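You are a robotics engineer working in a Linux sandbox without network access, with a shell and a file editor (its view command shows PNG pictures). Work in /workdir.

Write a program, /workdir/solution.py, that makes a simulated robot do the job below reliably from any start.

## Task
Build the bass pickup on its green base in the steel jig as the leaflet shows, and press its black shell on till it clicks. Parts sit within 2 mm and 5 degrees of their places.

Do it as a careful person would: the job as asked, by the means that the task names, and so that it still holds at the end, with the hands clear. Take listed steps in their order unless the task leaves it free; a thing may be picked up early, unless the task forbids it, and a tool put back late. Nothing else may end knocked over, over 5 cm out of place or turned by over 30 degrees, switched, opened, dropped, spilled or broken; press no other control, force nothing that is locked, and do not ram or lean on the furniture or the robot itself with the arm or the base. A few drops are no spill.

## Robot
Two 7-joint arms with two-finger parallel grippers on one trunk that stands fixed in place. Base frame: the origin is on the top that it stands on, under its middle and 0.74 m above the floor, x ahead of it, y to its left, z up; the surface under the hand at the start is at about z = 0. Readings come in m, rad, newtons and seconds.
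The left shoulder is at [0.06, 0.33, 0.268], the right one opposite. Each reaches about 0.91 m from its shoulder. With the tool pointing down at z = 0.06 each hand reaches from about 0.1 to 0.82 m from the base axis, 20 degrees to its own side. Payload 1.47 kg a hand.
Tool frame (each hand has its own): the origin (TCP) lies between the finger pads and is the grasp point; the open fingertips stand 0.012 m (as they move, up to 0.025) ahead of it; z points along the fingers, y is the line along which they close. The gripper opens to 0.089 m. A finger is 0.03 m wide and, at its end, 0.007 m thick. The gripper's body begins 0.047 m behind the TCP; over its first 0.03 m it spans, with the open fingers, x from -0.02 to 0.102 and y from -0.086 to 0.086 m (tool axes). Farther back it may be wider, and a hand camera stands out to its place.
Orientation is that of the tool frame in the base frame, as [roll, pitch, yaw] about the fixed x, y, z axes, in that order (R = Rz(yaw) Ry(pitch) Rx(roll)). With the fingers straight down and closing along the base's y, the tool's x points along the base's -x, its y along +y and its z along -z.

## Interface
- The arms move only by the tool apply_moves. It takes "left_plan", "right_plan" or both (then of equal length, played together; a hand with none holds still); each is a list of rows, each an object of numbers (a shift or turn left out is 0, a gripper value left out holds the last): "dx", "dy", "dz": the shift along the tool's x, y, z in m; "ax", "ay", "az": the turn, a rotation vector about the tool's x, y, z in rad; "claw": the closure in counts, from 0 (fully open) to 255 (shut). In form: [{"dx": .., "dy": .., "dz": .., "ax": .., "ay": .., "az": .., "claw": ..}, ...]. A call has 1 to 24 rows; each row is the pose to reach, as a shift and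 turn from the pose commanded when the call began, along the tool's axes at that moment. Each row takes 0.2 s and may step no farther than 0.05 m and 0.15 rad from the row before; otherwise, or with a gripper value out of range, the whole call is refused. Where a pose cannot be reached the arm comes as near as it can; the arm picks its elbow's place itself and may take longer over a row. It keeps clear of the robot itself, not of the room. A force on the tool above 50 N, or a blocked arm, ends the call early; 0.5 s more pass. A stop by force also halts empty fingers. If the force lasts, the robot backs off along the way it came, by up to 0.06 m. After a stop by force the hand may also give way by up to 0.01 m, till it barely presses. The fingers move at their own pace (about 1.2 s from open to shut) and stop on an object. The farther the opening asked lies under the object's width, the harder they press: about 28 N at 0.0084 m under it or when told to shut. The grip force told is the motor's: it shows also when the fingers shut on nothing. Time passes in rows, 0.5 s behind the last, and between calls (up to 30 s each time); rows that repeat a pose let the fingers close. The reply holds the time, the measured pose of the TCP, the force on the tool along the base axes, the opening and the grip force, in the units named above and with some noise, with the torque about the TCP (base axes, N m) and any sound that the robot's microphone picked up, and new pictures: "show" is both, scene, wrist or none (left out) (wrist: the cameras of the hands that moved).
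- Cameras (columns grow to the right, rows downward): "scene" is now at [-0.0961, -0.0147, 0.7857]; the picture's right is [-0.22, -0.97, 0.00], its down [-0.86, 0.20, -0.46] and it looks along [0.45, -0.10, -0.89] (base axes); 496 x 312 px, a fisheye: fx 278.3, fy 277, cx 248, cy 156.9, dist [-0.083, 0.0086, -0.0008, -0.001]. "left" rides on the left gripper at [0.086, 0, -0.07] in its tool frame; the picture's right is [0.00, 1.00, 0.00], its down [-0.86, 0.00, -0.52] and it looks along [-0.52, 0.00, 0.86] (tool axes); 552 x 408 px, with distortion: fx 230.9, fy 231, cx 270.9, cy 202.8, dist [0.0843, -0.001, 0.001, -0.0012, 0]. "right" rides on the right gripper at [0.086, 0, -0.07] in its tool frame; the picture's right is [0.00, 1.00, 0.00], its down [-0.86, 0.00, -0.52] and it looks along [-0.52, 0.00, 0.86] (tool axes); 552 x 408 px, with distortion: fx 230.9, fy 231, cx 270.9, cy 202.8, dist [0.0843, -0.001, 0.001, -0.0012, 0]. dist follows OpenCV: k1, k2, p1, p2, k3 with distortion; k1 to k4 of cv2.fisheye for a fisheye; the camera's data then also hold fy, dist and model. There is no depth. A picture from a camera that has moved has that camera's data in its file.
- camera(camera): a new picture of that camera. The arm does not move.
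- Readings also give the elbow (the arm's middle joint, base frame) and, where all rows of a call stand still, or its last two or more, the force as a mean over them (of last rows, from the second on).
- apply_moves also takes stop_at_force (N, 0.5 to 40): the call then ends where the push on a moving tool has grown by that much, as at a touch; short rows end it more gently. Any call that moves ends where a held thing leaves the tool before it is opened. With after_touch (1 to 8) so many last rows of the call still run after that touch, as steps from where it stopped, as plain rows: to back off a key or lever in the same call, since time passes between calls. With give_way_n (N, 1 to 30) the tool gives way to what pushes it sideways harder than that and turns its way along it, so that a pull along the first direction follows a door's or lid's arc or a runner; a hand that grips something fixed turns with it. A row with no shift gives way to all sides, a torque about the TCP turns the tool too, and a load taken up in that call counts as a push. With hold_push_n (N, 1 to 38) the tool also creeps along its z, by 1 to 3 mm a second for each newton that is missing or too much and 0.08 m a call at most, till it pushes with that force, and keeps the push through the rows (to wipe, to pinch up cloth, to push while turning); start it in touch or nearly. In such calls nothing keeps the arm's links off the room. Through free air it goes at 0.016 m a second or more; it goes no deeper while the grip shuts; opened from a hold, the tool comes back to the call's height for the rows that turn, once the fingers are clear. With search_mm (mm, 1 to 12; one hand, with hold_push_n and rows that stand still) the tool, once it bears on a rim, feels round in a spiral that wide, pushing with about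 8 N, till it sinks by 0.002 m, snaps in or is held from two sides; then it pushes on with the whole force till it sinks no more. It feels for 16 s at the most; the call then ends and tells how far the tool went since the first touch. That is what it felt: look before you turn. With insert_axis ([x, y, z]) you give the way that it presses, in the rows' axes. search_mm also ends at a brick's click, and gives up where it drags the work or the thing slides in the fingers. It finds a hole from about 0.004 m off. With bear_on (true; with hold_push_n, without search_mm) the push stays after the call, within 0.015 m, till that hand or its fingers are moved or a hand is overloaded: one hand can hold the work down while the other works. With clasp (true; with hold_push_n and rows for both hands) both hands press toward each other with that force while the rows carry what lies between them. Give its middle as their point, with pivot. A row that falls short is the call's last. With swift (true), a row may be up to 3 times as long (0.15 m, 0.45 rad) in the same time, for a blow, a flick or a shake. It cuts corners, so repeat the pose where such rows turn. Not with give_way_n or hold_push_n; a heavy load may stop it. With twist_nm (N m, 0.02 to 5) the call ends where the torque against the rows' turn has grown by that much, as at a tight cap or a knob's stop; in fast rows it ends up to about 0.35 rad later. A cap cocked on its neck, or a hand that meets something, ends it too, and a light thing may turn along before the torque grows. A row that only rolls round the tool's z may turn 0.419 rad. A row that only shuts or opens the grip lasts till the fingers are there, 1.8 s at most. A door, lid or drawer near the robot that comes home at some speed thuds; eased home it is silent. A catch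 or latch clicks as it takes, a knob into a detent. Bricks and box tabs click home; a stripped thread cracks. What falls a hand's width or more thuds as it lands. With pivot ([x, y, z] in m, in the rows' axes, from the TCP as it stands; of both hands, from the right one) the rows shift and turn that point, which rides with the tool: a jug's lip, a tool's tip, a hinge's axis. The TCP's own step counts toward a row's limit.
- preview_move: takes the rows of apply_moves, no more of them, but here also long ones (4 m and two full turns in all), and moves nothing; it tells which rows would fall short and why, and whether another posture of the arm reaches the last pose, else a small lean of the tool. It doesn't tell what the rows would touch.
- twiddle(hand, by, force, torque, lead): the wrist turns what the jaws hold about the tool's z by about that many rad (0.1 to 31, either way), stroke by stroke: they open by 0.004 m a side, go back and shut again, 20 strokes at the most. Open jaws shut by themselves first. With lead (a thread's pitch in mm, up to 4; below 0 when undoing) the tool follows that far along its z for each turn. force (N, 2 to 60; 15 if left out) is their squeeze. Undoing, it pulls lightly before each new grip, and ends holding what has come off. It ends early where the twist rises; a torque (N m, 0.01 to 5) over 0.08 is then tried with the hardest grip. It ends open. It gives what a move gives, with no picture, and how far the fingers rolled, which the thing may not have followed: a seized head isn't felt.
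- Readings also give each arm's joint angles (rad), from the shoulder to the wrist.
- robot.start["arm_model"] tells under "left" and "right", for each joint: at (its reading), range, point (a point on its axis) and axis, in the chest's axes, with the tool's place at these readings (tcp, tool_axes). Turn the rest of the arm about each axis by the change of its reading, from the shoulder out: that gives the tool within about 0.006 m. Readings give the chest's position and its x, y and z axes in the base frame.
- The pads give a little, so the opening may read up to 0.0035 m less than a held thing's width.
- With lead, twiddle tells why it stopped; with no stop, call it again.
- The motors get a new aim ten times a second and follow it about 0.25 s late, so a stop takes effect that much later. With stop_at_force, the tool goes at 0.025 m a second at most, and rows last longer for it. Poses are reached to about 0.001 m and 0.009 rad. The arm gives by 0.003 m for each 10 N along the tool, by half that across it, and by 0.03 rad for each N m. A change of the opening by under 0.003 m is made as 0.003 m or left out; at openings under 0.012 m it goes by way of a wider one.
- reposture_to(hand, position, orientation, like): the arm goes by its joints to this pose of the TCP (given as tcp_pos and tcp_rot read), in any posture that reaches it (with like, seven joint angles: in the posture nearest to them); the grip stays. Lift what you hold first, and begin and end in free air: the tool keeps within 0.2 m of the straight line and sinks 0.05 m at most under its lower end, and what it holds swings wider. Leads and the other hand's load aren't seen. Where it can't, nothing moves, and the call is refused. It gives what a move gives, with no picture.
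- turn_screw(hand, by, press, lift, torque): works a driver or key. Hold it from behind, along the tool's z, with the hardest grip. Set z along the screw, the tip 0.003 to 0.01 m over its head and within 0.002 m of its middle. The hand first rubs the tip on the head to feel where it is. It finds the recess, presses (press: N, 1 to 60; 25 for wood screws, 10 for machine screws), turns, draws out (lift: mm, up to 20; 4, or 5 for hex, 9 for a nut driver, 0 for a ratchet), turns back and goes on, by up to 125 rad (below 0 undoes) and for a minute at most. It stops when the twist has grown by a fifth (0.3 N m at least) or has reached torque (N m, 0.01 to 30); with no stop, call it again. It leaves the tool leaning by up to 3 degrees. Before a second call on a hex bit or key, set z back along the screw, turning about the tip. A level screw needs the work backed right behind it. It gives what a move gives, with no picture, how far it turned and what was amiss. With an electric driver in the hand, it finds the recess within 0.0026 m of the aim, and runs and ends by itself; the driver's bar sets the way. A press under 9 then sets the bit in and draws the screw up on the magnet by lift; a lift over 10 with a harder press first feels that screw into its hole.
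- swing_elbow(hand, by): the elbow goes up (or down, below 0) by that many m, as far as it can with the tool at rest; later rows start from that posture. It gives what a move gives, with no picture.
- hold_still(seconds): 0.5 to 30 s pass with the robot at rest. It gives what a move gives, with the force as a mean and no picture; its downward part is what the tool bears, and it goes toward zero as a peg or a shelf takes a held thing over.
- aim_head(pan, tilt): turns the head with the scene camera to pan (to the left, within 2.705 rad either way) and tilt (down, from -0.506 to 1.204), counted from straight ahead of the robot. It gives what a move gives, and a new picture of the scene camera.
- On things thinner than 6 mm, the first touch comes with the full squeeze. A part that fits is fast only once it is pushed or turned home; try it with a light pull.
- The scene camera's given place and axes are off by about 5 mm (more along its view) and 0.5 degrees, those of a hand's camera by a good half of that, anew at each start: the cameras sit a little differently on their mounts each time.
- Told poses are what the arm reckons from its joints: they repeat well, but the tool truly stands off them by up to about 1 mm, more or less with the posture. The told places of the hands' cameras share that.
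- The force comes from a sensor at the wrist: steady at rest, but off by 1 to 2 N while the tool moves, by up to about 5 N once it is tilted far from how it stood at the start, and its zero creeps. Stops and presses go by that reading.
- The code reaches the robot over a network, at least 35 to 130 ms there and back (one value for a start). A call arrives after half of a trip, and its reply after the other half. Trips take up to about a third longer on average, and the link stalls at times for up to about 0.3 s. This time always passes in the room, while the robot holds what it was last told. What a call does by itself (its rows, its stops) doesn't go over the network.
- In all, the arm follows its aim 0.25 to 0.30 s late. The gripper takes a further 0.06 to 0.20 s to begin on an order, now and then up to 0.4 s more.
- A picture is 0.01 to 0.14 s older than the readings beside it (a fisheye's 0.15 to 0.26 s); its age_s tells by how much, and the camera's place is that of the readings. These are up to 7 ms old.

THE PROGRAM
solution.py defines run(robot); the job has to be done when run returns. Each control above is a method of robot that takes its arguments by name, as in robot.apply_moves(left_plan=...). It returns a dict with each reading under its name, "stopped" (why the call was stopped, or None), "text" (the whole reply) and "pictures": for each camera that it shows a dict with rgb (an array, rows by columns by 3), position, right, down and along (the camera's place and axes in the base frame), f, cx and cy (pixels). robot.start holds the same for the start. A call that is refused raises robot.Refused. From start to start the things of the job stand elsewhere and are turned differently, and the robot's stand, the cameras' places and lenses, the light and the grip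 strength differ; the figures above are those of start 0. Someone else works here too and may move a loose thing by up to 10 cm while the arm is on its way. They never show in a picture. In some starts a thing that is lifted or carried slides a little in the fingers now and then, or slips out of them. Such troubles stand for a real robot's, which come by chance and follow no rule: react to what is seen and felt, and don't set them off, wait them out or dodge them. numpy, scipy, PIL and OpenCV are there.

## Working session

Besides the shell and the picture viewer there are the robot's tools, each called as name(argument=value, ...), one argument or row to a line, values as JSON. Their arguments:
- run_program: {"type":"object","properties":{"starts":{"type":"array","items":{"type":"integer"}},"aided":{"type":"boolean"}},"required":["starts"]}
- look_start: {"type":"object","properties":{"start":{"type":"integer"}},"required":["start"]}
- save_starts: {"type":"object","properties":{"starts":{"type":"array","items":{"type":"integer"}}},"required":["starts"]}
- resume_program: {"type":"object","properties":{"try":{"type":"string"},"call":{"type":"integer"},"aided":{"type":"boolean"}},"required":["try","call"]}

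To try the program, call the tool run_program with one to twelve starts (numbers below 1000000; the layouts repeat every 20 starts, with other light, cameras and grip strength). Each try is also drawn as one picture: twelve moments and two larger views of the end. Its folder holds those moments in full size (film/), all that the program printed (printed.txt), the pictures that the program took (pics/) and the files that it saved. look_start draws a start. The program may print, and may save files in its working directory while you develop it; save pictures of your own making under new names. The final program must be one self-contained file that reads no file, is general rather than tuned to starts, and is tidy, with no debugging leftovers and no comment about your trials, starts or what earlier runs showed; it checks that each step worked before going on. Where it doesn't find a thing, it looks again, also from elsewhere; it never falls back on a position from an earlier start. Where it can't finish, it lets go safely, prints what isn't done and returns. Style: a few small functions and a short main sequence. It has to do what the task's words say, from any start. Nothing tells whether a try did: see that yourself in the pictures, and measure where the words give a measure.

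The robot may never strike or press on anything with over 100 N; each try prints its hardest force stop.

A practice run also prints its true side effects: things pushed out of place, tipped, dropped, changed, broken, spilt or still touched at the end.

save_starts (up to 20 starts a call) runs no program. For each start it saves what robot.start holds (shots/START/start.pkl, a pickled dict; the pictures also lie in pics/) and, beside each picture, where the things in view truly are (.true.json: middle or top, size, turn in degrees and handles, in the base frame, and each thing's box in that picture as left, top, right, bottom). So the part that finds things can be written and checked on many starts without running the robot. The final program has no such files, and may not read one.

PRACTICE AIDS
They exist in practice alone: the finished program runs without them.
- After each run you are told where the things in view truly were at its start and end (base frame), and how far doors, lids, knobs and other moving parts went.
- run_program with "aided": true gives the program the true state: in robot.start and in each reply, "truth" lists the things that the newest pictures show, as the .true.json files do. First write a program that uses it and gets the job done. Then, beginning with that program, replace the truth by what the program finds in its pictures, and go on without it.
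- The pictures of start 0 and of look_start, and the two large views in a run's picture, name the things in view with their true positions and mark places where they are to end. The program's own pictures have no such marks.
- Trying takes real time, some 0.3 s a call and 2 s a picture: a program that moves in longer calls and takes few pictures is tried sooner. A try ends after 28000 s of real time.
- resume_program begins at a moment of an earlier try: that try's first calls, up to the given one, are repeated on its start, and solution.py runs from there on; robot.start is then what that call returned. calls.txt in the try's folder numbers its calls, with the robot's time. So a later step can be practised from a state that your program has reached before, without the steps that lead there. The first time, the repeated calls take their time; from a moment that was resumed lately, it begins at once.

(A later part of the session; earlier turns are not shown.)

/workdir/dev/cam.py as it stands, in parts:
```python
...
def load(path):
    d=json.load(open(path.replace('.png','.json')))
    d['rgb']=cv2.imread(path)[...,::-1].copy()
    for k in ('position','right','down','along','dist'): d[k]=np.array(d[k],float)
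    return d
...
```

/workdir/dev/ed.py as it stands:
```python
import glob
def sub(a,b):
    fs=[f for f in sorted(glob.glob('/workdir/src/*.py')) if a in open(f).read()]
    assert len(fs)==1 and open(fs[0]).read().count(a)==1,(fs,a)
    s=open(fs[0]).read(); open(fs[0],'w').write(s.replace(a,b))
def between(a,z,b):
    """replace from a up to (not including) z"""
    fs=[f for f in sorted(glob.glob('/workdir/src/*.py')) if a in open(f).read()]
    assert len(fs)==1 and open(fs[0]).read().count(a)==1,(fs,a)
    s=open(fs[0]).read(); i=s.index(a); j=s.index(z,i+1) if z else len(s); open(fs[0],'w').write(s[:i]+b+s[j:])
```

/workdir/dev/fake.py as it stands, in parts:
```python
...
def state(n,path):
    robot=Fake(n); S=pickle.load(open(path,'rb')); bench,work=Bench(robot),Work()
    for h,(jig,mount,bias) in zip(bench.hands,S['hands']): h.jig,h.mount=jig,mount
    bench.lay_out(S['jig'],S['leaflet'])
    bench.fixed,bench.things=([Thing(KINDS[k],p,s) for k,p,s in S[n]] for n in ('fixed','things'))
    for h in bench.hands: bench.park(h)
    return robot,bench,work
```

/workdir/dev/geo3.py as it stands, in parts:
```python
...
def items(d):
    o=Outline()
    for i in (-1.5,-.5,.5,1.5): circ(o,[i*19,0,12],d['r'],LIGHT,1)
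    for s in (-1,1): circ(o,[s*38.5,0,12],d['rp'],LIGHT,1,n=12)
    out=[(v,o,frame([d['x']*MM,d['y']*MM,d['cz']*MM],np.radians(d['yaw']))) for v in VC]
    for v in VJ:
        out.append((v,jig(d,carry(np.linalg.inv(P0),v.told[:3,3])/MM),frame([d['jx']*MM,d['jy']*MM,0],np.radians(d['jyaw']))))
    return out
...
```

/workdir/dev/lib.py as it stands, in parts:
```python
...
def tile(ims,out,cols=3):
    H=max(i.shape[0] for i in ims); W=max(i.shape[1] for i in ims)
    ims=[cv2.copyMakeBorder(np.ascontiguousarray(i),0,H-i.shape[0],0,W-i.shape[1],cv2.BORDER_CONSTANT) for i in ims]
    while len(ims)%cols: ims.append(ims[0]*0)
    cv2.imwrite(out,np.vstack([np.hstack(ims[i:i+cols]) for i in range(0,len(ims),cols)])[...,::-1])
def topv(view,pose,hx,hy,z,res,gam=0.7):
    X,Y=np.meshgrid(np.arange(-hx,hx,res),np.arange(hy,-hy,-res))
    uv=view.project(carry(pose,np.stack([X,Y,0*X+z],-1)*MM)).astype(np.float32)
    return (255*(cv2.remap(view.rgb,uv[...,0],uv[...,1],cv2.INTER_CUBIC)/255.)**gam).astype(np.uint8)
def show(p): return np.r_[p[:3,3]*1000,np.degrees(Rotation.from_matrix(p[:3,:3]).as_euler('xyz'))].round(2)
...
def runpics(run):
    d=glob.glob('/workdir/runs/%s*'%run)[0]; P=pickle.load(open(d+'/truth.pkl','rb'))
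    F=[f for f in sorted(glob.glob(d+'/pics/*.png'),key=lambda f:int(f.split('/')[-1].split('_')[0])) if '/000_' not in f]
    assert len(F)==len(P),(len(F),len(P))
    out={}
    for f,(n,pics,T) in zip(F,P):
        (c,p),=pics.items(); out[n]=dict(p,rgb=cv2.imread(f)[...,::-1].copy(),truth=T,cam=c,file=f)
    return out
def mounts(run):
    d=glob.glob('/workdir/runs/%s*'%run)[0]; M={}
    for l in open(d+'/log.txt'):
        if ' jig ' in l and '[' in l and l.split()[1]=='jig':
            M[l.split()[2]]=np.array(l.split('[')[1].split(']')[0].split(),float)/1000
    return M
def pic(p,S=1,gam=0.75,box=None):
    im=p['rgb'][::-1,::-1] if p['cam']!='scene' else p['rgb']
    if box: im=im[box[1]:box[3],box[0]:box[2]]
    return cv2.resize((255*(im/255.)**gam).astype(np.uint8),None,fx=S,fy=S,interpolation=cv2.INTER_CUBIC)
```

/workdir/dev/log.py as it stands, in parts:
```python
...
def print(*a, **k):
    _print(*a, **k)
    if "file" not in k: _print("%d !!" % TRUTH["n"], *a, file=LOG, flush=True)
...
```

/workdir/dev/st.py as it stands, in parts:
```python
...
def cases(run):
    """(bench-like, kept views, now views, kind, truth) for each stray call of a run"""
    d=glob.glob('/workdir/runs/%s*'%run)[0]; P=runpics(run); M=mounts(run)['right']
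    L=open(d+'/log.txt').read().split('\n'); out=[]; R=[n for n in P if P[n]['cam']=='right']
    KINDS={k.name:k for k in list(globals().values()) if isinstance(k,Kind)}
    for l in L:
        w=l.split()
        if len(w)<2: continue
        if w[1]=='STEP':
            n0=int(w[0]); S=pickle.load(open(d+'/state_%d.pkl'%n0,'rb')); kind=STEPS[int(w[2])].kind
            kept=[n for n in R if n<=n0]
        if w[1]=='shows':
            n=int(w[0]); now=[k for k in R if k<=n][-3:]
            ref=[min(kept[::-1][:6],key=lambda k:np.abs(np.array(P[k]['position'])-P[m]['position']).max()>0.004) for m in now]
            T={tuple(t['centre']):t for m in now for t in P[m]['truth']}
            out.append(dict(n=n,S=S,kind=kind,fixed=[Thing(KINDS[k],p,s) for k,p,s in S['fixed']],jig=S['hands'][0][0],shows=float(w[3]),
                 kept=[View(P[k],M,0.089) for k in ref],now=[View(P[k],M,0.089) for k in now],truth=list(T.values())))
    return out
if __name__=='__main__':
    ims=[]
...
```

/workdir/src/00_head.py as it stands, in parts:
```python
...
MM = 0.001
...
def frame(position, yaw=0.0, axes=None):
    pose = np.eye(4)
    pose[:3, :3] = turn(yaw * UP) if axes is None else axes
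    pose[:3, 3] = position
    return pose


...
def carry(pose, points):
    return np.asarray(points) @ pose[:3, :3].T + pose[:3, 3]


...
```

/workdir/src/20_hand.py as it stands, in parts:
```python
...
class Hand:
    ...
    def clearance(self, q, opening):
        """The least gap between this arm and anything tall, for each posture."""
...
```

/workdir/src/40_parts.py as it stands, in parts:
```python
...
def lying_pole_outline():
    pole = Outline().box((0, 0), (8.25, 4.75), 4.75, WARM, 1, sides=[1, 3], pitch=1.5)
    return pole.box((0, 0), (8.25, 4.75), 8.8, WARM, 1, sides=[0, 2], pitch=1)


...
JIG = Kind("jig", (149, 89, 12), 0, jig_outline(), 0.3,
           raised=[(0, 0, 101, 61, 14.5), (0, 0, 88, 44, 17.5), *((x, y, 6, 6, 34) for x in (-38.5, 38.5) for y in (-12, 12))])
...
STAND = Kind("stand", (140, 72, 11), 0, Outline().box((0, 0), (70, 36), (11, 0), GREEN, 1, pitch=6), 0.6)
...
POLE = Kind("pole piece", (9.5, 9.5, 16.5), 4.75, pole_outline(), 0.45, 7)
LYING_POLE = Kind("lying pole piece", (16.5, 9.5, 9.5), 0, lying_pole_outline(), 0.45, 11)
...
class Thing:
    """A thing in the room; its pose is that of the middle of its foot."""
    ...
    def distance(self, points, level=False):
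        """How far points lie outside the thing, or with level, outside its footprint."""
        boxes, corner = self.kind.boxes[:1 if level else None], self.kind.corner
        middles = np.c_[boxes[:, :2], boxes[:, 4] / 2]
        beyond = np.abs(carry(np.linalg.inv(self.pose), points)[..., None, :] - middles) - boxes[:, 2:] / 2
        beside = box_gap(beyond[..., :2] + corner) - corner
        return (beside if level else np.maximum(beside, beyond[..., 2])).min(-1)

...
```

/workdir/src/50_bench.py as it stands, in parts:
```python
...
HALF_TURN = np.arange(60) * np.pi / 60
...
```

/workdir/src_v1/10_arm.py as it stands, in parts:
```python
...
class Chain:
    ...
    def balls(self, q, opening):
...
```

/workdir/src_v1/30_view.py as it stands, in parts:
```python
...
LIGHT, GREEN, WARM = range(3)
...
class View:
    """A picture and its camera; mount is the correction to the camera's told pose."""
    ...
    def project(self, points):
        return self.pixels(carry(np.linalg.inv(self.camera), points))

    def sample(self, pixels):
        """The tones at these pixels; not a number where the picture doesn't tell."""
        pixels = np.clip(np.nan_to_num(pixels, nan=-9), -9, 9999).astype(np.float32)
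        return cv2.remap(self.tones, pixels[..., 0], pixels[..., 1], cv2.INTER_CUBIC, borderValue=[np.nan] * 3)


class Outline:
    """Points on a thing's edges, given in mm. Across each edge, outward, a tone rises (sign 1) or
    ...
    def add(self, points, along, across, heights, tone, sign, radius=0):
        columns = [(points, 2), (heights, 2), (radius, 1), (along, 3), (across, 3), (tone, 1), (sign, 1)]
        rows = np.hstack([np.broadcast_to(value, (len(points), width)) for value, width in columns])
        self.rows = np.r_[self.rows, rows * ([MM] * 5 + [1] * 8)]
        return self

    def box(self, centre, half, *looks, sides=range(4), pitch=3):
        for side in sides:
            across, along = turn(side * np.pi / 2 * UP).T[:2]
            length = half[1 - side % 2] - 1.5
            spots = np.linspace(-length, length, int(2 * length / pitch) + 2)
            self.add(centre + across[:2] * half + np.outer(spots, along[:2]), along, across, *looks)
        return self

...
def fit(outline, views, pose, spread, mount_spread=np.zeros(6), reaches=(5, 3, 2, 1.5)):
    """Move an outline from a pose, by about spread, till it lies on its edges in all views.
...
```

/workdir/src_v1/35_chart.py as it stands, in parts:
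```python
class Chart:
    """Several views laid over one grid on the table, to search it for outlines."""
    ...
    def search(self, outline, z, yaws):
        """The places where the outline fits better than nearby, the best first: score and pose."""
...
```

resume_program(
  try="027_start5",
  call=193,
)

```text
start 5: the program ran to its end; ended at 491 s after 96 calls; force stops 0; side effects: none; picture: runs/028_start5/film.png
truly, at the start (base frame, m): ferrite bar middle [0.176, 0.283, 0.018], turned -119.0 degrees; keeper bar middle [0.224, 0.256, 0.018], turned -119.0 degrees; keeper bar middle [0.272, 0.229, 0.018], turned -119.0 degrees; pickup coil middle [0.102, -0.046, 0.006], turned 59.0 degrees; pickup coil middle [0.249, -0.177, 0.006], turned 15.0 degrees; pole piece middle [0.253, -0.1, 0.008], turned -173.0 degrees; pole piece middle [0.338, -0.019, 0.008], turned -127.0 degrees; pole piece middle [0.346, -0.266, 0.008], turned 49.0 degrees; pole piece middle [0.244, -0.067, 0.008], turned 84.0 degrees; pickup shell middle [0.385, 0.076, 0.011], turned 136.0 degrees; leaflet middle [0.567, 0.012, 0.133], turned -89.0 degrees; scrap tray middle [0.316, 0.46, 0.014], turned -90.0 degrees; pole stand middle [0.366, -0.16, 0.006], turned -90.0 degrees; dome knob middle [0.316, 0.608, 0.053], turned -90.0 degrees; knurled nut middle [0.316, 0.608, 0.039], turned -90.0 degrees; pickup base middle [0.241, 0.04, 0.023], turned -90.0 degrees
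truly, at the end (base frame, m): ferrite bar middle [0.176, 0.283, 0.018], turned -119.0 degrees; keeper bar middle [0.253, 0.041, 0.019], turned -90.0 degrees; keeper bar middle [0.228, 0.04, 0.019], turned -90.0 degrees; pickup coil middle [0.102, -0.046, 0.006], turned 59.0 degrees; pickup coil middle [0.249, -0.177, 0.006], turned 15.0 degrees; pole piece middle [0.253, -0.1, 0.008], turned -173.0 degrees; pole piece middle [0.28, 0.14, 0.008], turned 21.0 degrees; pole piece middle [0.338, -0.019, 0.008], turned -127.0 degrees; pole piece middle [0.346, -0.266, 0.008], turned 49.0 degrees; pole piece middle [0.1, -0.193, 0.008], turned 99.0 degrees; pole piece middle [0.19, -0.068, 0.008], turned -130.0 degrees; pole piece middle [0.244, -0.067, 0.008], turned 84.0 degrees; pole piece middle [0.124, 0.07, 0.008], turned 29.0 degrees; pickup shell middle [0.385, 0.076, 0.011], turned 136.0 degrees; pole stand middle [0.366, -0.16, 0.006], turned -90.0 degrees; scrap tray middle [0.316, 0.46, 0.014], turned -90.0 degrees
head pan, tilt: [0.0, 1.1]
calls 96 pics 28 cpu 10
```

```bash
cd /workdir; cut -c1-230 runs/028_start5/log.txt
```

```text
0 !! head pan, tilt: [0.0, 1.1]
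5 peer left [430.0 259.9 0.0] 1 [-0.3 -0.4 0.7 2.8 -0.1 0.4 1.0] head pan, tilt: [0.0, 1.1]
7 peer left [260.0 259.9 0.0] 1 [0.2 -0.5 0.6 2.9 0.0 1.0 2.2] head pan, tilt: [0.0, 1.1]
9 peer left [260.0 429.9 0.0] 1 [-0.7 -0.4 0.6 2.8 -0.0 1.0 2.4] head pan, tilt: [0.0, 1.1]
13 peer left [430.0 89.9 0.0] 1 [-0.4 -0.2 1.1 2.7 -0.0 0.3 0.8] head pan, tilt: [0.0, 1.1]
13 peer left [600.0 259.9 0.0] 0 [-0.4 -0.2 1.1 2.7 -0.0 0.3 0.8] head pan, tilt: [0.0, 1.1]
15 peer left [260.0 89.9 0.0] 1 [0.3 -0.5 0.9 2.8 0.0 0.7 1.7] head pan, tilt: [0.0, 1.1]
18 peer left [90.0 429.9 0.0] 1 [-1.6 -0.9 -0.1 3.1 0.1 1.3 -2.7] head pan, tilt: [0.0, 1.1]
20 peer left [90.0 89.9 0.0] 1 [1.6 -0.5 -0.6 2.9 0.0 0.9 -2.0] head pan, tilt: [0.0, 1.1]
25 peer right [430.0 -80.1 0.0] 1 [0.5 -0.1 0.1 2.8 -0.1 0.2 0.2] head pan, tilt: [0.0, 1.1]
27 peer right [260.0 -80.1 0.0] 1 [0.3 -0.4 0.9 2.7 -0.0 0.7 1.7] head pan, tilt: [0.0, 1.1]
29 peer right [90.0 -80.1 0.0] 1 [1.4 -0.4 -0.3 2.8 0.2 0.9 -2.2] head pan, tilt: [0.0, 1.1]
32 peer right [430.0 -250.1 0.0] 1 [1.0 0.3 -0.8 2.1 0.1 1.2 2.8] head pan, tilt: [0.0, 1.1]
35 peer right [260.0 -250.1 0.0] 1 [0.1 -0.3 0.5 2.7 0.0 1.0 2.7] head pan, tilt: [0.0, 1.1]
39 peer right [600.0 -250.1 0.0] 1 [0.5 0.6 -0.6 1.7 0.7 1.3 -2.5] head pan, tilt: [0.0, 1.1]
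39 peer right [90.0 -250.1 0.0] 0 [0.5 0.6 -0.6 1.7 0.7 1.3 -2.5] head pan, tilt: [0.0, 1.1]
42 peer right [430.0 -420.1 0.0] 1 [0.8 0.3 -0.9 2.2 0.0 1.1 2.5] head pan, tilt: [0.0, 1.1]
49 peer right [260.0 -420.1 0.0] 1 [0.2 -0.4 -0.3 2.7 -0.4 1.1 2.8] head pan, tilt: [0.0, 1.1]
51   STOP reposture_to right [567.7 -407.5 112.6] (0.23 0.54 -0.36 1.67 -0.02 1.27 2.56) stopped (right hand): the arm was blocked (hand on something outside); the commanded pose is now the measured 
52   STOP reposture_to right [567.8 -406.2 112.0] (0.23 0.54 -0.36 1.67 -0.02 1.27 2.56) stopped (right hand): the arm was blocked (hand on something outside); the commanded pose is now the measured 
53   STOP reposture_to right [565.9 -404.2 112.2] (0.18 0.53 -0.29 1.67 -0.06 1.28 2.58) stopped (right hand): the arm was blocked (hand on something outside); the commanded pose is now the measured 
54   STOP reposture_to right [566.1 -401.4 111.9] (0.14 0.52 -0.23 1.67 -0.10 1.28 2.60) stopped (right hand): the arm was blocked (hand on something outside); the commanded pose is now the measured 
55   STOP reposture_to right [562.2 -402.7 107.5] (0.19 0.54 -0.30 1.67 -0.04 1.28 2.56) stopped (right hand): the arm was blocked (hand on something outside); the commanded pose is now the measured 
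56   STOP reposture_to right [573.3 -401.2 106.0] (0.11 0.57 -0.20 1.61 -0.10 1.31 2.59) stopped (right hand): the arm was blocked (hand on something outside); the commanded pose is now the measured 
57   STOP reposture_to right [572.3 -400.6 106.3] (0.12 0.57 -0.21 1.61 -0.09 1.32 2.58) stopped (right hand): the arm was blocked (hand on something outside); the commanded pose is now the measured 
58   STOP reposture_to right [571.1 -399.7 106.9] (0.12 0.57 -0.21 1.61 -0.09 1.32 2.58) stopped (right hand): the arm was blocked (hand on something outside); the commanded pose is now the measured 
59   STOP reposture_to right [574.3 -403.7 106.1] (0.13 0.57 -0.23 1.61 -0.10 1.31 2.53) stopped (right hand): the arm was blocked (hand on something outside); the commanded pose is now the measured 
60   STOP reposture_to right [572.5 -411.7 102.8] (0.20 0.54 -0.31 1.69 -0.10 1.22 2.37) stopped (right hand): the arm was blocked (hand on something outside); the commanded pose is now the measured 
64 peer right [600.0 -420.1 0.0] 1 [0.6 0.7 -0.7 1.6 0.1 1.1 2.0] stops so far: 10
64 peer right [90.0 -420.1 0.0] 0 [0.6 0.7 -0.7 1.6 0.1 1.1 2.0] stops so far: 10
68 peer left [345.0 344.9 0.0] 1 [-0.4 -0.4 0.7 2.8 -0.1 0.8 1.9] stops so far: 10
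70 peer left [345.0 174.9 0.0] 1 [-0.2 -0.4 1.1 2.7 -0.0 0.8 1.8] stops so far: 10
73 peer left [515.0 344.9 0.0] 1 [-1.1 -0.2 1.2 2.6 -0.1 0.3 0.7] stops so far: 10
78 peer left [175.0 344.9 0.0] 1 [0.0 -0.8 0.2 3.0 0.0 1.2 2.8] stops so far: 10
80 peer left [175.0 174.9 0.0] 1 [1.4 -0.6 -0.8 2.8 -0.2 1.1 -2.3] stops so far: 10
82 peer left [345.0 4.9 0.0] 1 [0.2 0.4 0.5 2.0 0.1 1.1 -2.5] stops so far: 10
84 peer left [175.0 4.9 0.0] 1 [-0.0 0.2 1.1 2.3 0.0 1.1 -2.6] stops so far: 10
88 peer right [345.0 -165.1 0.0] 1 [0.1 -0.5 0.7 2.9 -0.0 0.6 1.4] stops so far: 10
90 peer right [175.0 -165.1 0.0] 1 [0.9 -0.5 0.5 2.9 -0.0 1.0 2.3] stops so far: 10
92 peer right [345.0 -335.1 0.0] 1 [-0.3 -0.4 0.7 2.8 -0.1 0.8 1.9] stops so far: 10
94 peer right [515.0 -335.1 0.0] 1 [-0.1 -0.1 0.1 2.7 0.0 0.2 -0.0] stops so far: 10
96 peer right [175.0 -335.1 0.0] 1 [-0.3 -0.9 -0.3 3.1 -0.0 1.2 -2.6] stops so far: 10
```

```bash
cd /workdir/dev; cat > t3.py <<'EOF'
from fake import *
robot,bench,work=state(5,'/workdir/runs/027_start5/state_193.pkl')
R=bench.hands[0]
c,r=R.chain.balls(np.array([[0.23,0.54,-0.36,1.67,-0.02,1.27,2.56]]),0.089); c=c[0]
print((c[:,0]+r).max(),(c[:,0]+r).argmax(),(c[:,1]-r).min(),(c[:,1]-r).argmin(),c[22:],R.clearance(np.array([[0.23,0.54,-0.36,1.67,-0.02,1.27,2.56]]),0.089), show(bench.room.leaflets[0]))
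P=runpics('028_start5'); M=mounts('027_start5')['right']
ims=[]
for n in (39,42,49,64):
    v=View(P[n],M); im=topv(v,frame([.5,-.35,0]),300,300,0,1.5); 
    for k in range(0,401,67): cv2.line(im,(k,0),(k,8),(255,0,0)); cv2.line(im,(0,k),(8,k),(255,0,0))
    ims.append(im)
tile(ims+[pic(P[n],.72) for n in (39,42,49,64)],'/workdir/tmp/a.png',4)
EOF
python t3.py
```

```text
0.682349513306035 18 -0.4767302062611262 26 [[ 0.603 -0.407  0.19 ]
 [ 0.521 -0.43   0.213]
 [ 0.554 -0.412  0.239]
 [ 0.551 -0.342  0.15 ]
 [ 0.61  -0.455  0.149]
 [ 0.546 -0.355  0.122]
 [ 0.596 -0.452  0.121]] [0.053] [476.01  15.89   0.     0.     0.     2.  ]
```

View /workdir/tmp/a.png

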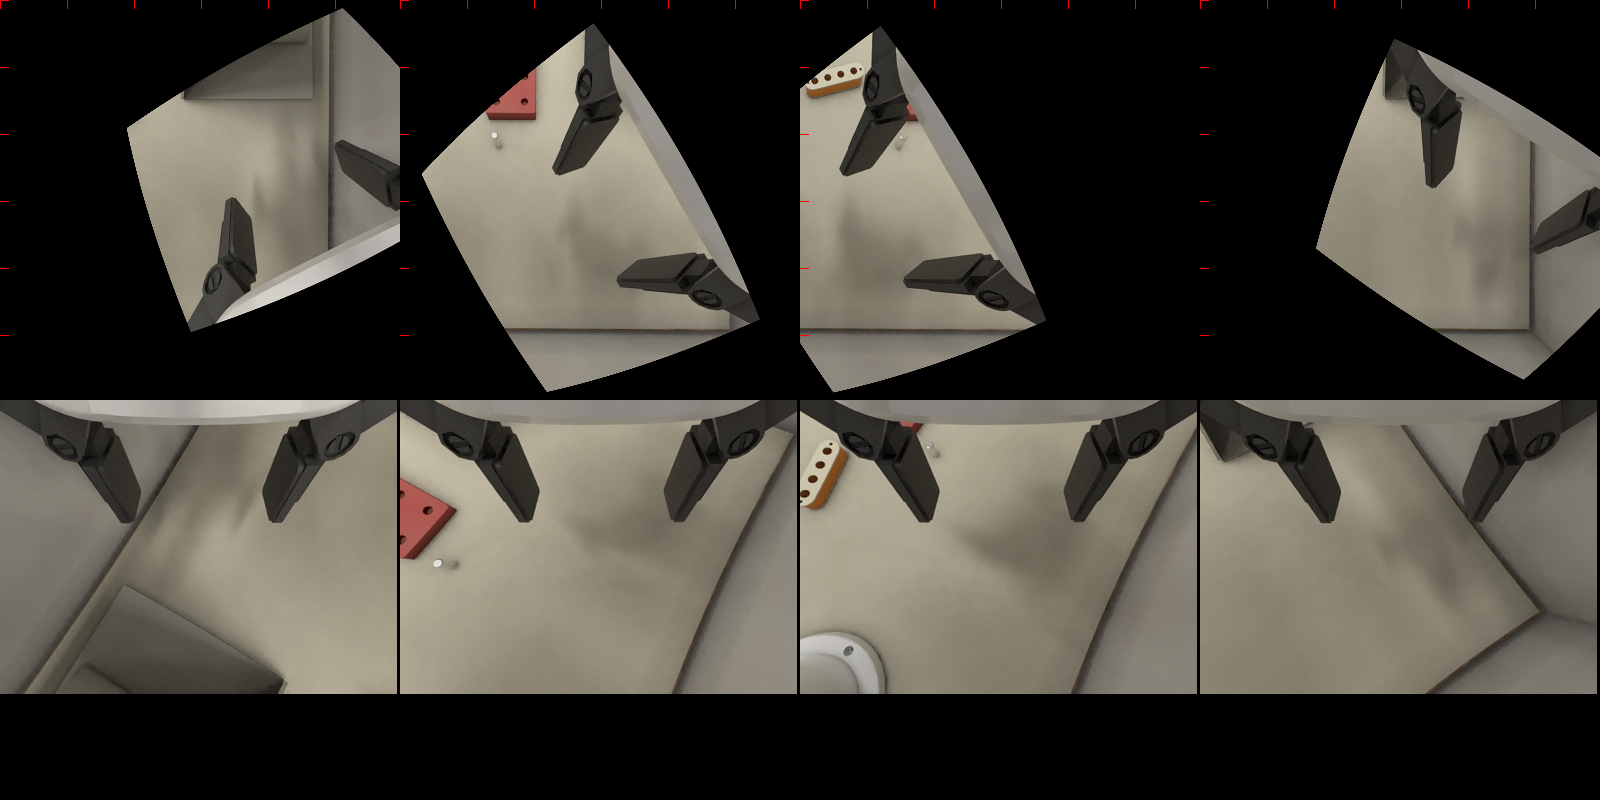

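```bash
cd /workdir; python dev/sum.py 027_start9 170 60 | cut -c1-700; grep -E "lost" runs/027_start9/log.txt | cut -c1-220 | head -14
```

```text
027_start9 | 0:v0.9 t2.5 v0.8 t2.5 v0.8 t2.6 v0.8 t2.5 v0.8 t2.6 v0.1 v1.0 t0.1 | 1:v1.0 t-0.0 | 2:v1.0 t2.6 v1.0 t2.6 v1.0 t2.6 v1.0 t2.4 v1.0 t0.1 | 3:v0.2 v0.1 v1.0 t0.5 | 4:v0.1 v1.0 t0.2 
   5:v1.0 t5.4 v0.2 v1.0 t-0.1 | 6:v1.0 t-0.2 | 7:v0.9 t0.1 | 8:v0.9 t-0.3 | 9:v0.1 v0.1 v1.0 t-0.1 | 10:v0.8 t4.6 v0.7 t4.7 v0.6 t4.5 v0.6 t4.5 v0.5 v0.5 v0.4 v0.5 v0.4 v0.4 v0.4 v0.4 v0.5 v0.5 v0.5 v0.5
   [0] 71 DROP <11.2 -2.0 -0.0|0.0 0.0 5.6>
   [0] 135   stray keeper bar <274.7 -52.1 17.4|-0.0 -2.2 -70.2> 0.57 TRUE [-2.6 -0.8 0.7] yaw 5 tilt 0
   [0] 146   put <185.0 64.4 0.0|0.0 0.0 109.7> [0.2 -0.2 0.8] [-0.2 -0.1 1.1] 8.70
   [2] 242 DROP <-3.8 -2.0 0.0|0.0 0.0 -1.8>
   [3] 320 DROP <42.5 -16.9 0.0|0.0 0.0 36.5>
   [3] 332   stray coil <297.1 -19.6 17.6|-20.5 -6.4 -31.8> 0.66 TRUE [-4.6 6.1 -4.3] yaw 2 tilt 16
   [3] 343   put <160.0 -85.6 0.0|0.0 0.0 -31.8> [0.5 0.2 -0.7] [0.1 -0.3 -0.3] 23.90
   [3] 352   stray coil <201.7 -71.1 4.5|-25.2 -2.0 -145.7> 0.16 TRUE [41.8 -10.3 -11.5] yaw -65 tilt 0
   [4] 401 DROP <41.1 -1.9 -0.0|0.0 0.0 -31.3>
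   [4] 413   stray coil <367.0 -25.7 -0.1|-7.2 0.9 98.7> 0.40 TRUE [-2.5 -0.6 0.0] yaw 0 tilt 0
   [5] 459 DROP <-17.4 2.2 0.0|0.0 0.0 12.9>
   [5] 475   stray lying pole piece <282.9 -51.5 33.9|0.0 12.8 154.9> 0.57 TRUE [2.1 -0.1 -4.5] yaw -75 tilt 69
   [5] 486   put <160.0 -85.6 0.0|0.0 0.0 -160.2> [0.2 0.1 5.8] [0.0 -0.5 0.9] 9.10
   [7] 580   put <160.0 -85.6 0.0|0.0 0.0 66.6> [0.4 -0.5 -0.0] [0.9 0.3 1.2] 9.10
   [7] 585 !! the lying pole piece is no longer at [ 0.16  -0.086  0.   ]
   [7] 590 !! the lying pole piece is no longer at [ 0.399 -0.019  0.   ]
   [8] 627 !! the pole piece is no longer at [ 0.384 -0.02   0.   ]
   [9] 673 !! the fingers met something beside the lying pole piece
   [9] 717   put <185.0 64.4 0.0|0.0 0.0 -177.0> [-0.0 0.5 0.2] [-0.4 -0.1 0.6] 9.10
   [9] 728 !! the lying pole piece is no longer under the hand
   [10] 794 DROP <18.9 15.5 -0.0|0.0 0.0 3.9>
   [10] 854   stray lying pole piece <293.9 -66.2 33.4|-0.0 -0.6 -13.4> 0.64 TRUE [-1.1 0.9 -0.4] yaw 84 tilt 90
   [10] 867   put <185.0 64.4 0.0|0.0 0.0 -13.5> [-0.1 0.3 8.4] [-0.4 0.0 0.1] 9.10
   [10] 872   put <285.0 -310.6 0.0|0.0 0.0 118.4> [0.3 0.1 -0.4] [-0.3 0.1 1.4] 9.10
   [10] 881   stray pole piece <318.6 -56.2 23.5|0.0 0.0 0.0> 0.23 TRUE [-15.6 6.2 -1.5] yaw -16 tilt 0
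   [10] 890   opening 0.00 <332.4 -56.1 82.9|180.0 -0.1 -0.1> 
   [10] 890 !! the pole piece is not in the fingers
   [10] 901   stray pole piece <318.6 -72.9 23.4|0.0 0.0 0.0> 0.21 TRUE [-15.6 22.9 -1.4] yaw -16 tilt 0
   [10] 906 !! the lying pole piece is no longer at [ 0.285 -0.311  0.   ]
   [10] 910 !! the pole piece is no longer at [ 0.383 -0.217  0.011]
   [10] 928 !! the fingers met something beside the pole piece
   [10] 940   stray pole piece <318.6 -57.3 23.3|0.0 0.0 0.0> 0.24 TRUE [-15.6 7.3 -1.3] yaw -16 tilt 0
   [10] 949   opening 0.00 <332.5 -57.5 82.6|179.9 0.2 179.9> 
   [10] 949 !! the pole piece is not in the fingers
   [10] 960   stray pole piece <319.0 -73.7 22.5|0.0 0.0 0.0> 0.23 TRUE [-16.0 23.7 -0.5] yaw -16 tilt 0
   [10] 969   opening 0.00 <332.4 -73.7 82.6|-179.8 -0.2 -0.1> 
   [10] 969 !! the pole piece is not in the fingers
   [10] 980   stray pole piece <318.6 -63.4 23.5|0.0 0.0 0.0> 0.20 TRUE [-15.6 13.4 -1.5] yaw -16 tilt 0
   [10] 1001   opening 0.00 <435.8 -205.6 88.5|-180.0 0.2 164.8> 
   [10] 1001 !! the pole piece is not in the fingers
   [10] 1012   stray pole piece <318.7 -59.4 23.3|0.0 0.0 0.0> 0.23 TRUE [-15.7 9.4 -1.3] yaw -16 tilt 0
   [10] 1021   opening 0.00 <318.9 -59.1 86.1|-180.0 17.2 -14.9> 
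   [10] 1021 !! the pole piece is not in the fingers
   [10] 1032   stray pole piece <318.7 -66.2 23.4|0.0 0.0 0.0> 0.20 TRUE [-16.7 16.2 -1.4] yaw -18 tilt 0
   [10] 1053   opening 0.00 <399.3 -241.3 84.8|180.0 -0.2 30.1> 
   [10] 1053 !! the pole piece is not in the fingers
   [10] 1064   stray pole piece <318.7 -55.3 23.4|0.0 0.0 0.0> 0.23 TRUE [-16.7 5.3 -1.4] yaw -18 tilt 0
   [10] 1073   opening 0.00 <318.3 -55.5 86.0|-179.8 -16.9 164.7> 
   [10] 1073 !! the pole piece is not in the fingers
   [10] 1084   stray pole piece <318.7 -55.4 23.4|0.0 0.0 0.0> 0.21 TRUE [-16.7 5.4 -1.4] yaw -20 tilt 0
   [10] 1105   opening 0.00 <434.5 -240.1 87.8|179.9 -0.1 165.0> 
   [10] 1105 !! the pole piece is not in the fingers
   [10] 1116   stray pole piece <318.5 -66.4 23.3|0.0 0.0 0.0> 0.24 TRUE [-16.5 16.4 -1.3] yaw -20 tilt 0
   [10] 1116   stray lying pole piece <319.0 -49.1 26.0|0.0 10.5 -93.4> 0.22 TRUE [2.6 -16.9 -3.5] yaw 73 tilt 0
   [10] 1137   opening 0.00 <433.2 -276.0 85.0|179.8 -0.2 0.2> 
   [10] 1137 !! the pole piece is not in the fingers
   [10] 1148   stray pole piece <319.0 -74.2 22.4|0.0 0.0 0.0> 0.21 TRUE [-17.0 24.2 -0.4] yaw -20 tilt 0
   [10] 1151 !! the pole piece could not be put in; not done: pole piece, pole piece, pole piece, shell, pressing the shell home
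76   lost [([0.274, -0.051, 0.021], 0.018, -67.0, 0), ([0.326, 0.161, 0.018], 0.014, -105.0, 0)]
247   lost [([0.293, -0.062, 0.021], 0.018, -93.0, 0)]
325   lost [([0.296, -0.014, 0.025], 0.011, 150.0, 16), ([0.418, -0.379, 0.006], 0.0, -6.0, 0)]
406   lost [([0.28, -0.059, 0.028], 0.022, -91.0, 0), ([0.368, -0.028, 0.006], 0.0, 99.0, 0)]
464   lost [([0.282, -0.051, 0.038], 0.029, -100.0, 69), ([0.398, -0.018, 0.005], -0.002, -84.0, 90)]
678   lost []
733   lost [([0.161, -0.087, 0.005], -0.001, -24.0, 90), ([0.185, 0.065, 0.005], -0.002, -87.0, 90)]
799   lost [([0.297, -0.066, 0.039], 0.033, 74.0, 91), ([0.161, -0.087, 0.005], -0.001, -24.0, 90)]
894   lost [([0.161, -0.087, 0.005], -0.001, -24.0, 90), ([0.185, 0.066, 0.005], -0.002, -87.0, 90)]
933   lost [([0.161, -0.087, 0.005], -0.001, -24.0, 90), ([0.285, -0.309, 0.005], -0.001, -151.0, 90)]
953   lost []
973   lost [([0.161, -0.087, 0.005], -0.001, -24.0, 90), ([0.185, 0.066, 0.005], -0.002, -87.0, 90)]
1005   lost []
1025   lost [([0.161, -0.087, 0.005], -0.001, -24.0, 90), ([0.185, 0.066, 0.005], -0.002, -87.0, 90)]
```

```bash
cd /workdir/dev; cat > lp.py <<'EOF'
from lib import *
def lying(runs,maxd=0.26):
    for run in runs:
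        P=runpics(run); M=mounts(run)
        for n,p in P.items():
            if p['cam']=='scene' or p['cam'] not in M: continue
            for t in p['truth']:
                if 'pole p' in t['name'] and t['tilt']>45 and t['centre'][2]<0.02 and np.linalg.norm(np.array(t['centre'])-p['position'])<maxd:
                    yield run,n,p,M[p['cam']],t
if __name__=='__main__':
    L=list(lying(sys.argv[1:])); print(len(L)); ims=[]; seen=collections.Counter()
    for run,n,p,M,t in L:
        v=View(p,M); u=v.project(np.array(t['centre'])).round().astype(int)
        key=(run,tuple(np.round(np.array(t['centre'][:2])/.01)),tuple(np.round(np.array(p['position'])/.05))); seen[key]+=1
        if seen[key]>1 or min(u)<24 or u[0]>528 or u[1]>384: continue
        c=v.rgb[u[1]-24:u[1]+24,u[0]-24:u[0]+24]; w=v.tones[u[1]-24:u[1]+24,u[0]-24:u[0]+24,WARM]; w=np.clip((w-np.median(w))*700+128,0,255).astype(np.uint8)
        im=cv2.resize(np.hstack([(255*(c/255.)**.8).astype(np.uint8),np.dstack([w]*3)]),None,fx=2.5,fy=2.5,interpolation=cv2.INTER_CUBIC); cv2.putText(im,'%s %d'%(run[-2:],n),(2,12),0,.45,(255,0,0)); ims.append(im)
    print(len(ims)); tile(ims[::max(1,len(ims)//48)][:48],'/workdir/tmp/a.png',6)
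EOF
python lp.py 027_start9 027_start6
```

```text
486
119
```

View /workdir/tmp/a.png

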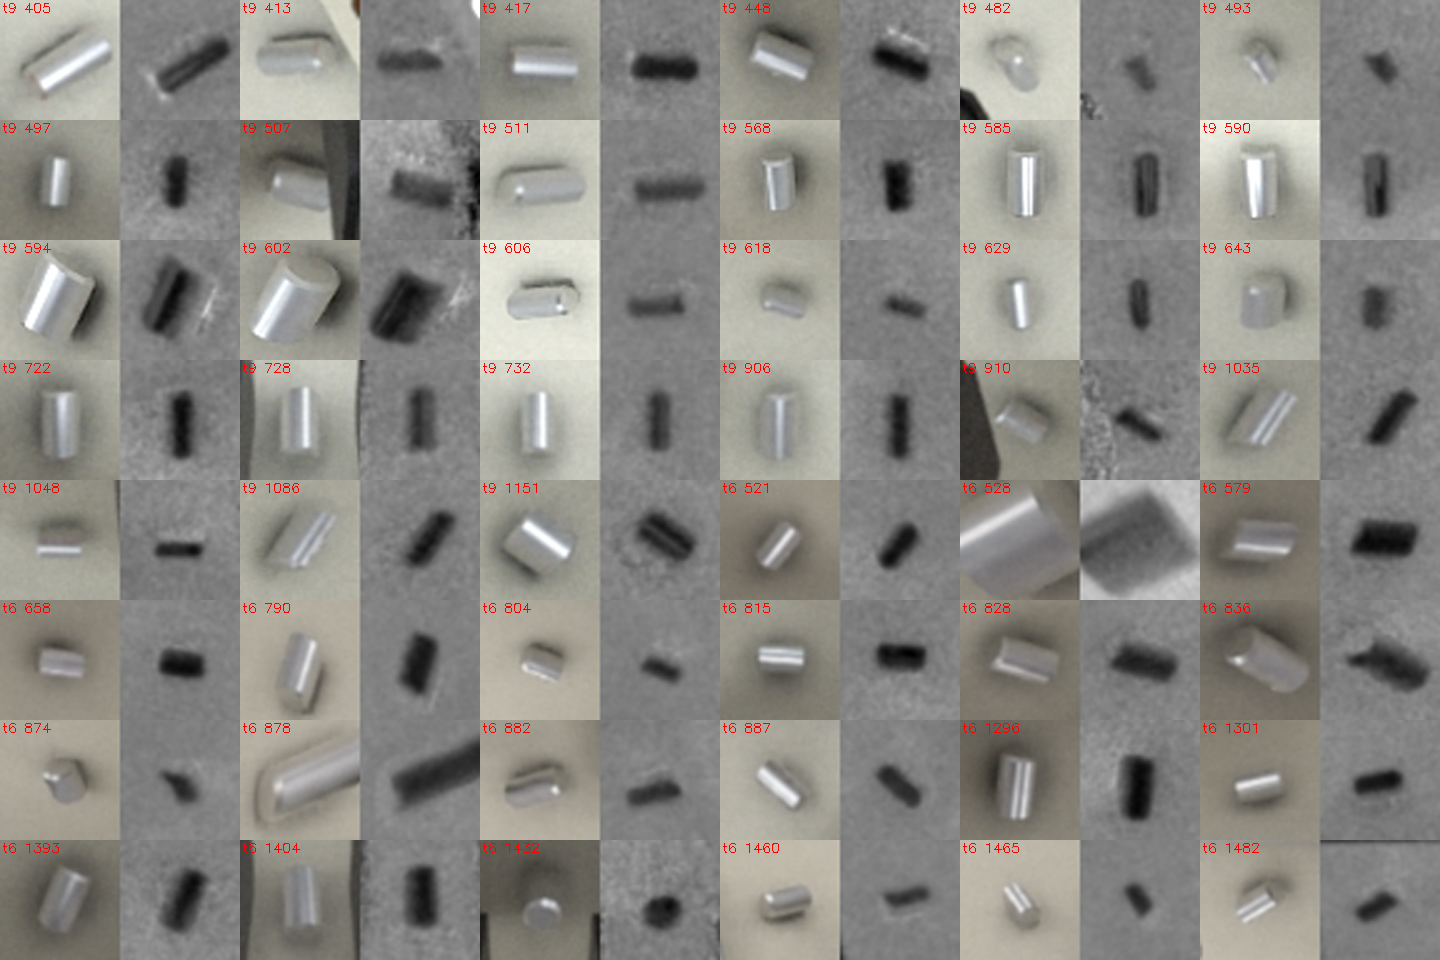

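```bash
cd /workdir/dev; cat > lp2.py <<'EOF'
from lib import *
def samples(runs):
    for run in runs:
        P=runpics(run); M=mounts(run); seen=set()
        for n,p in P.items():
            if p['cam']=='scene' or p['cam'] not in M or p['position'][2]<0.1: continue
            for t in p['truth']:
                c=np.array(t['centre']); d=np.linalg.norm(c[:2]-p['position'][:2])
                if 'pole p' in t['name'] and c[2]<0.01 and d<0.7*p['position'][2]:
                    key=(tuple(np.round(c[:2]/.01)),tuple(np.round(np.array(p['position'])/.04)))
                    if key in seen: continue
                    v=View(p,M[p['cam']],0.089)
                    if np.isnan(v.sample(v.project(c+np.array([[[x,y,0] for x in (-.012,.012) for y in (-.012,.012)]])))).any(): continue
                    seen.add(key); yield run,n,v,t
S=list(samples(['027_start9','027_start6'])); Ly=[s for s in S if s[3]['tilt']>45]; Up=[s for s in S if s[3]['tilt']<45][::3]; print(len(Ly),len(Up))
def best(s,outline,yaws):
    c=np.array(s[3]['centre']); h=[(sc,p) for sc,p in Chart([s[2]],c[:2]-.025,c[:2]+.025).search(outline,0,yaws) if np.linalg.norm(p[:2,3]-c[:2])<.009]
    return h[0] if h else (0,np.eye(4))
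up=lambda S:np.array([best(s,POLE.outline,[0])[0] for s in S]); uL,uU=up(Ly),up(Up); pc=lambda a:np.percentile(a,[0,5,25,50,95,100]).round(2)
print('POLE on lying',pc(uL),'on upright',pc(uU))
for hw,z,pe in [(4.75,4.75,1),(3.2,6.4,1),(2.8,6.4,1),(3.2,6.4,.6),(2.8,6.4,.6),(2.4,6.4,.6)]:
    o=Outline().box((0,0),(8.25,hw),z,WARM,1,sides=[1,3],pitch=1.5).box((0,0),(8.25,hw),8.8,WARM,1,sides=[0,2],pitch=pe)
    B=[best(s,o,HALF_TURN) for s in Ly]; l=np.array([b[0] for b in B]); u=np.array([best(s,o,HALF_TURN)[0] for s in Up])
    F=[fit(o,[s[2]],b[1],np.array([.003,.003,.00005,.002,.002,.05])) for s,b in zip(Ly,B)]
    e=np.array([np.linalg.norm(f[0][:2,3]-s[3]['centre'][:2])*1000 for f,s in zip(F,Ly)])
    print(hw,z,pe,'lying',pc(l),'upright',pc(u),'\n    margin L',pc(l-uL)[:3],'margin U',pc(uU-u)[:3],'met',pc([f[1] for f in F])[:4],'err',pc(e)[3:])
EOF
python lp2.py
```

```text
54 41
POLE on lying [0.34 0.37 0.46 0.51 0.61 0.82] on upright [0.36 0.43 0.67 0.75 0.84 0.87]
4.75 4.75 1 lying [0.31 0.36 0.45 0.51 0.64 0.67] upright [0.   0.   0.31 0.36 0.4  0.43] 
    margin L [-0.43 -0.13 -0.  ] margin U [0.08 0.18 0.36] met [0.1  0.2  0.27 0.35] err [1.65 3.98 6.43]
3.2 6.4 1 lying [0.37 0.43 0.6  0.67 0.74 0.76] upright [0.   0.   0.33 0.37 0.42 0.44] 
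    margin L [-0.44 -0.07  0.13] margin U [0.07 0.2  0.34] met [0.15 0.28 0.36 0.49] err [1.35 2.98 6.15]
2.8 6.4 1 lying [0.35 0.42 0.59 0.67 0.74 0.77] upright [0.   0.   0.31 0.34 0.4  0.42] 
    margin L [-0.47 -0.1   0.12] margin U [0.06 0.22 0.36] met [0.13 0.24 0.38 0.49] err [1.33 3.23 5.93]
3.2 6.4 0.6 lying [0.38 0.43 0.59 0.67 0.74 0.76] upright [0.   0.   0.31 0.36 0.41 0.43] 
    margin L [-0.44 -0.06  0.13] margin U [0.09 0.2  0.34] met [0.16 0.28 0.41 0.5 ] err [1.35 2.94 6.09]
2.8 6.4 0.6 lying [0.36 0.42 0.58 0.67 0.74 0.77] upright [0.   0.   0.28 0.35 0.4  0.41] 
    margin L [-0.46 -0.09  0.13] margin U [0.08 0.21 0.36] met [0.16 0.26 0.39 0.52] err [1.32 3.21 5.96]
2.4 6.4 0.6 lying [0.33 0.39 0.57 0.65 0.72 0.76] upright [0.   0.   0.26 0.32 0.37 0.38] 
    margin L [-0.49 -0.11  0.1 ] margin U [0.08 0.23 0.38] met [0.16 0.23 0.37 0.46] err [1.46 3.67 6.05]
```

```bash
cd /workdir/dev; python - <<'EOF'
from ed import *
between('def lying_pole_outline','def shell_outline','''def lying_pole_outline():
    """Only the strip along its top stands out, as its sides mirror the table."""
    pole = Outline().box((0, 0), (8.25, 3), 6.4, WARM, 1, sides=[1, 3], pitch=1.5)
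    return pole.box((0, 0), (8.25, 3), 8.8, WARM, 1, sides=[0, 2], pitch=0.7)


''')
EOF
cat > lp3.py <<'EOF'
from lib import *
out=collections.defaultdict(list)
for run in ['027_start9','027_start6']:
    P=runpics(run); M=mounts(run); seen=set(); S=pickle.load(open(sorted(glob.glob('/workdir/runs/%s/state*'%run))[0],'rb')); jig=Thing(JIG,S['jig'])
    stand=[Thing(STAND,p) for k,p,s in S['fixed'] if k=='stand'][0]
    for n,p in P.items():
        if p['cam']=='scene' or p['position'][2]<0.145 or p['position'][2]>0.23: continue
        key=tuple(np.round(np.r_[p['position'],np.array(p['down'])/10]/.05))
        if key in seen: continue
        seen.add(key); v=View(p,M[p['cam']],0.089); c=np.array(p['position']); ch=Chart([v],c[:2]-.12,c[:2]+.12); med=np.nanmedian(v.tones,(0,1))
        T=[t for t in p['truth'] if 'pole p' in t['name']]
        for kind,z in itertools.product((POLE,LYING_POLE),(0,.011)):
            for sc,pose in ch.search(kind.outline,z,[0] if kind is POLE else HALF_TURN[::2]):
                on=stand.distance(pose[:3,3],level=True)<MM
                if sc<.45 or jig.distance(pose[:3,3],level=True)<MM or on!=(z>0): continue
                d=min([1]+[np.linalg.norm(t['centre'][:2]-pose[:2,3]) for t in T])
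                top=carry(pose,[[[0,0,kind.size[2]-(kind is LYING_POLE)*.002]]]); tone=v.sample(v.project(top))[0,0]
                out[(kind.name,'stand' if on else 'table',bool(d<.008))].append(np.r_[sc,tone-med,tone[2]])
for k,a in out.items():
    print(k,len(a)); print(np.nanpercentile(a,[0,10,50,90,100],axis=0).T.round(2))
EOF
python lp3.py; sed -n '/^66[0-9]/,/^68/p' ../runs/027_start9/log.txt | cut -c1-170 | head; awk '$1>=717 && $1<=730' ../runs/027_start9/log.txt | cut -c1-170
```

```text
('pole piece', 'table', True) 150
[[ 0.46  0.5   0.7   0.81  0.87]
 [-0.76 -0.25  0.05  0.44  0.62]
 [-0.15 -0.1  -0.08 -0.06 -0.04]
 [-0.18 -0.16 -0.14 -0.1  -0.06]
 [-0.1  -0.07 -0.02  0.01  0.05]]
('pole piece', 'table', False) 143
[[ 0.45  0.46  0.52  0.67  0.71]
 [-1.52 -1.   -0.31  0.19  0.5 ]
 [-0.78 -0.65 -0.08  0.    0.23]
 [-0.34 -0.18 -0.12  0.5   0.63]
 [-0.23 -0.1  -0.02  0.57  0.74]]
('lying pole piece', 'table', False) 164
[[ 0.45  0.46  0.51  0.64  0.7 ]
 [-1.62 -0.99 -0.31  0.2   0.43]
 [-1.   -0.69 -0.08  0.01  0.21]
 [-0.35 -0.18 -0.13  0.55  0.89]
 [-0.24 -0.1  -0.02  0.62  0.99]]
('pole piece', 'stand', False) 391
[[ 0.45  0.51  0.79  0.9   0.94]
 [-2.07 -1.3  -0.88 -0.64 -0.29]
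 [-1.1  -0.84 -0.66 -0.53  0.03]
 [-0.04  0.34  0.47  0.68  0.94]
 [ 0.07  0.47  0.61  0.81  1.07]]
('lying pole piece', 'stand', False) 190
[[ 0.45  0.45  0.47  0.53  0.66]
 [-1.48 -1.23 -0.85 -0.62 -0.28]
 [-1.16 -0.85 -0.69 -0.56 -0.  ]
 [-0.05  0.37  0.52  0.75  1.08]
 [ 0.05  0.49  0.66  0.85  1.22]]
('lying pole piece', 'table', True) 39
[[ 0.45  0.56  0.66  0.73  0.78]
 [-0.25 -0.1   0.15  0.4   0.47]
 [-0.12 -0.09 -0.08 -0.06 -0.05]
 [-0.18 -0.15 -0.14 -0.1  -0.07]
 [-0.09 -0.07 -0.03 -0.    0.02]]
662 pick lying pole piece right <458.5 332.4 0.0|0.0 0.0 87.0> 0.53 0.00 0 0 1.20
670   fit <459.4 331.0 -0.0|0.0 -0.0 86.7> 0.36 1 TRUE [-352.0 41.3 -2.0] yaw 9 tilt 90
673   down [-0.1 0.1 25.9] [0.6 0.0 1.5] True
673 !! the fingers met something beside the lying pole piece
678   lost []
696   shows 11 0.07 TRUE [38.8 0.0 0.3] yaw -2 tilt 0
696   stray lying pole piece <242.9 -134.3 6.1|0.0 -46.1 68.1> -0.05 TRUE [75.3 -3.0 -55.3] yaw 20 tilt 0
701 round ()
705 pick lying pole piece right <398.0 -19.1 0.0|0.0 0.0 3.0> 0.47 180.00 0 0 0
710   fit <398.5 -19.2 -0.0|0.0 -0.0 3.1> 0.34 1 TRUE [-0.4 1.2 -2.0] yaw -87 tilt 90
717   put <185.0 64.4 0.0|0.0 0.0 -177.0> [-0.0 0.5 0.2] [-0.4 -0.1 0.6] 9.10
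722 pick lying pole piece right <186.0 65.4 0.0|0.0 0.0 3.0> 0.49 180.00 0 0 1.20
728   fit <184.7 67.6 -0.0|-0.0 -0.0 3.4> 0.13 1 TRUE [0.2 -2.6 -2.0] yaw 90 tilt 90
728 !! the lying pole piece is no longer under the hand
```

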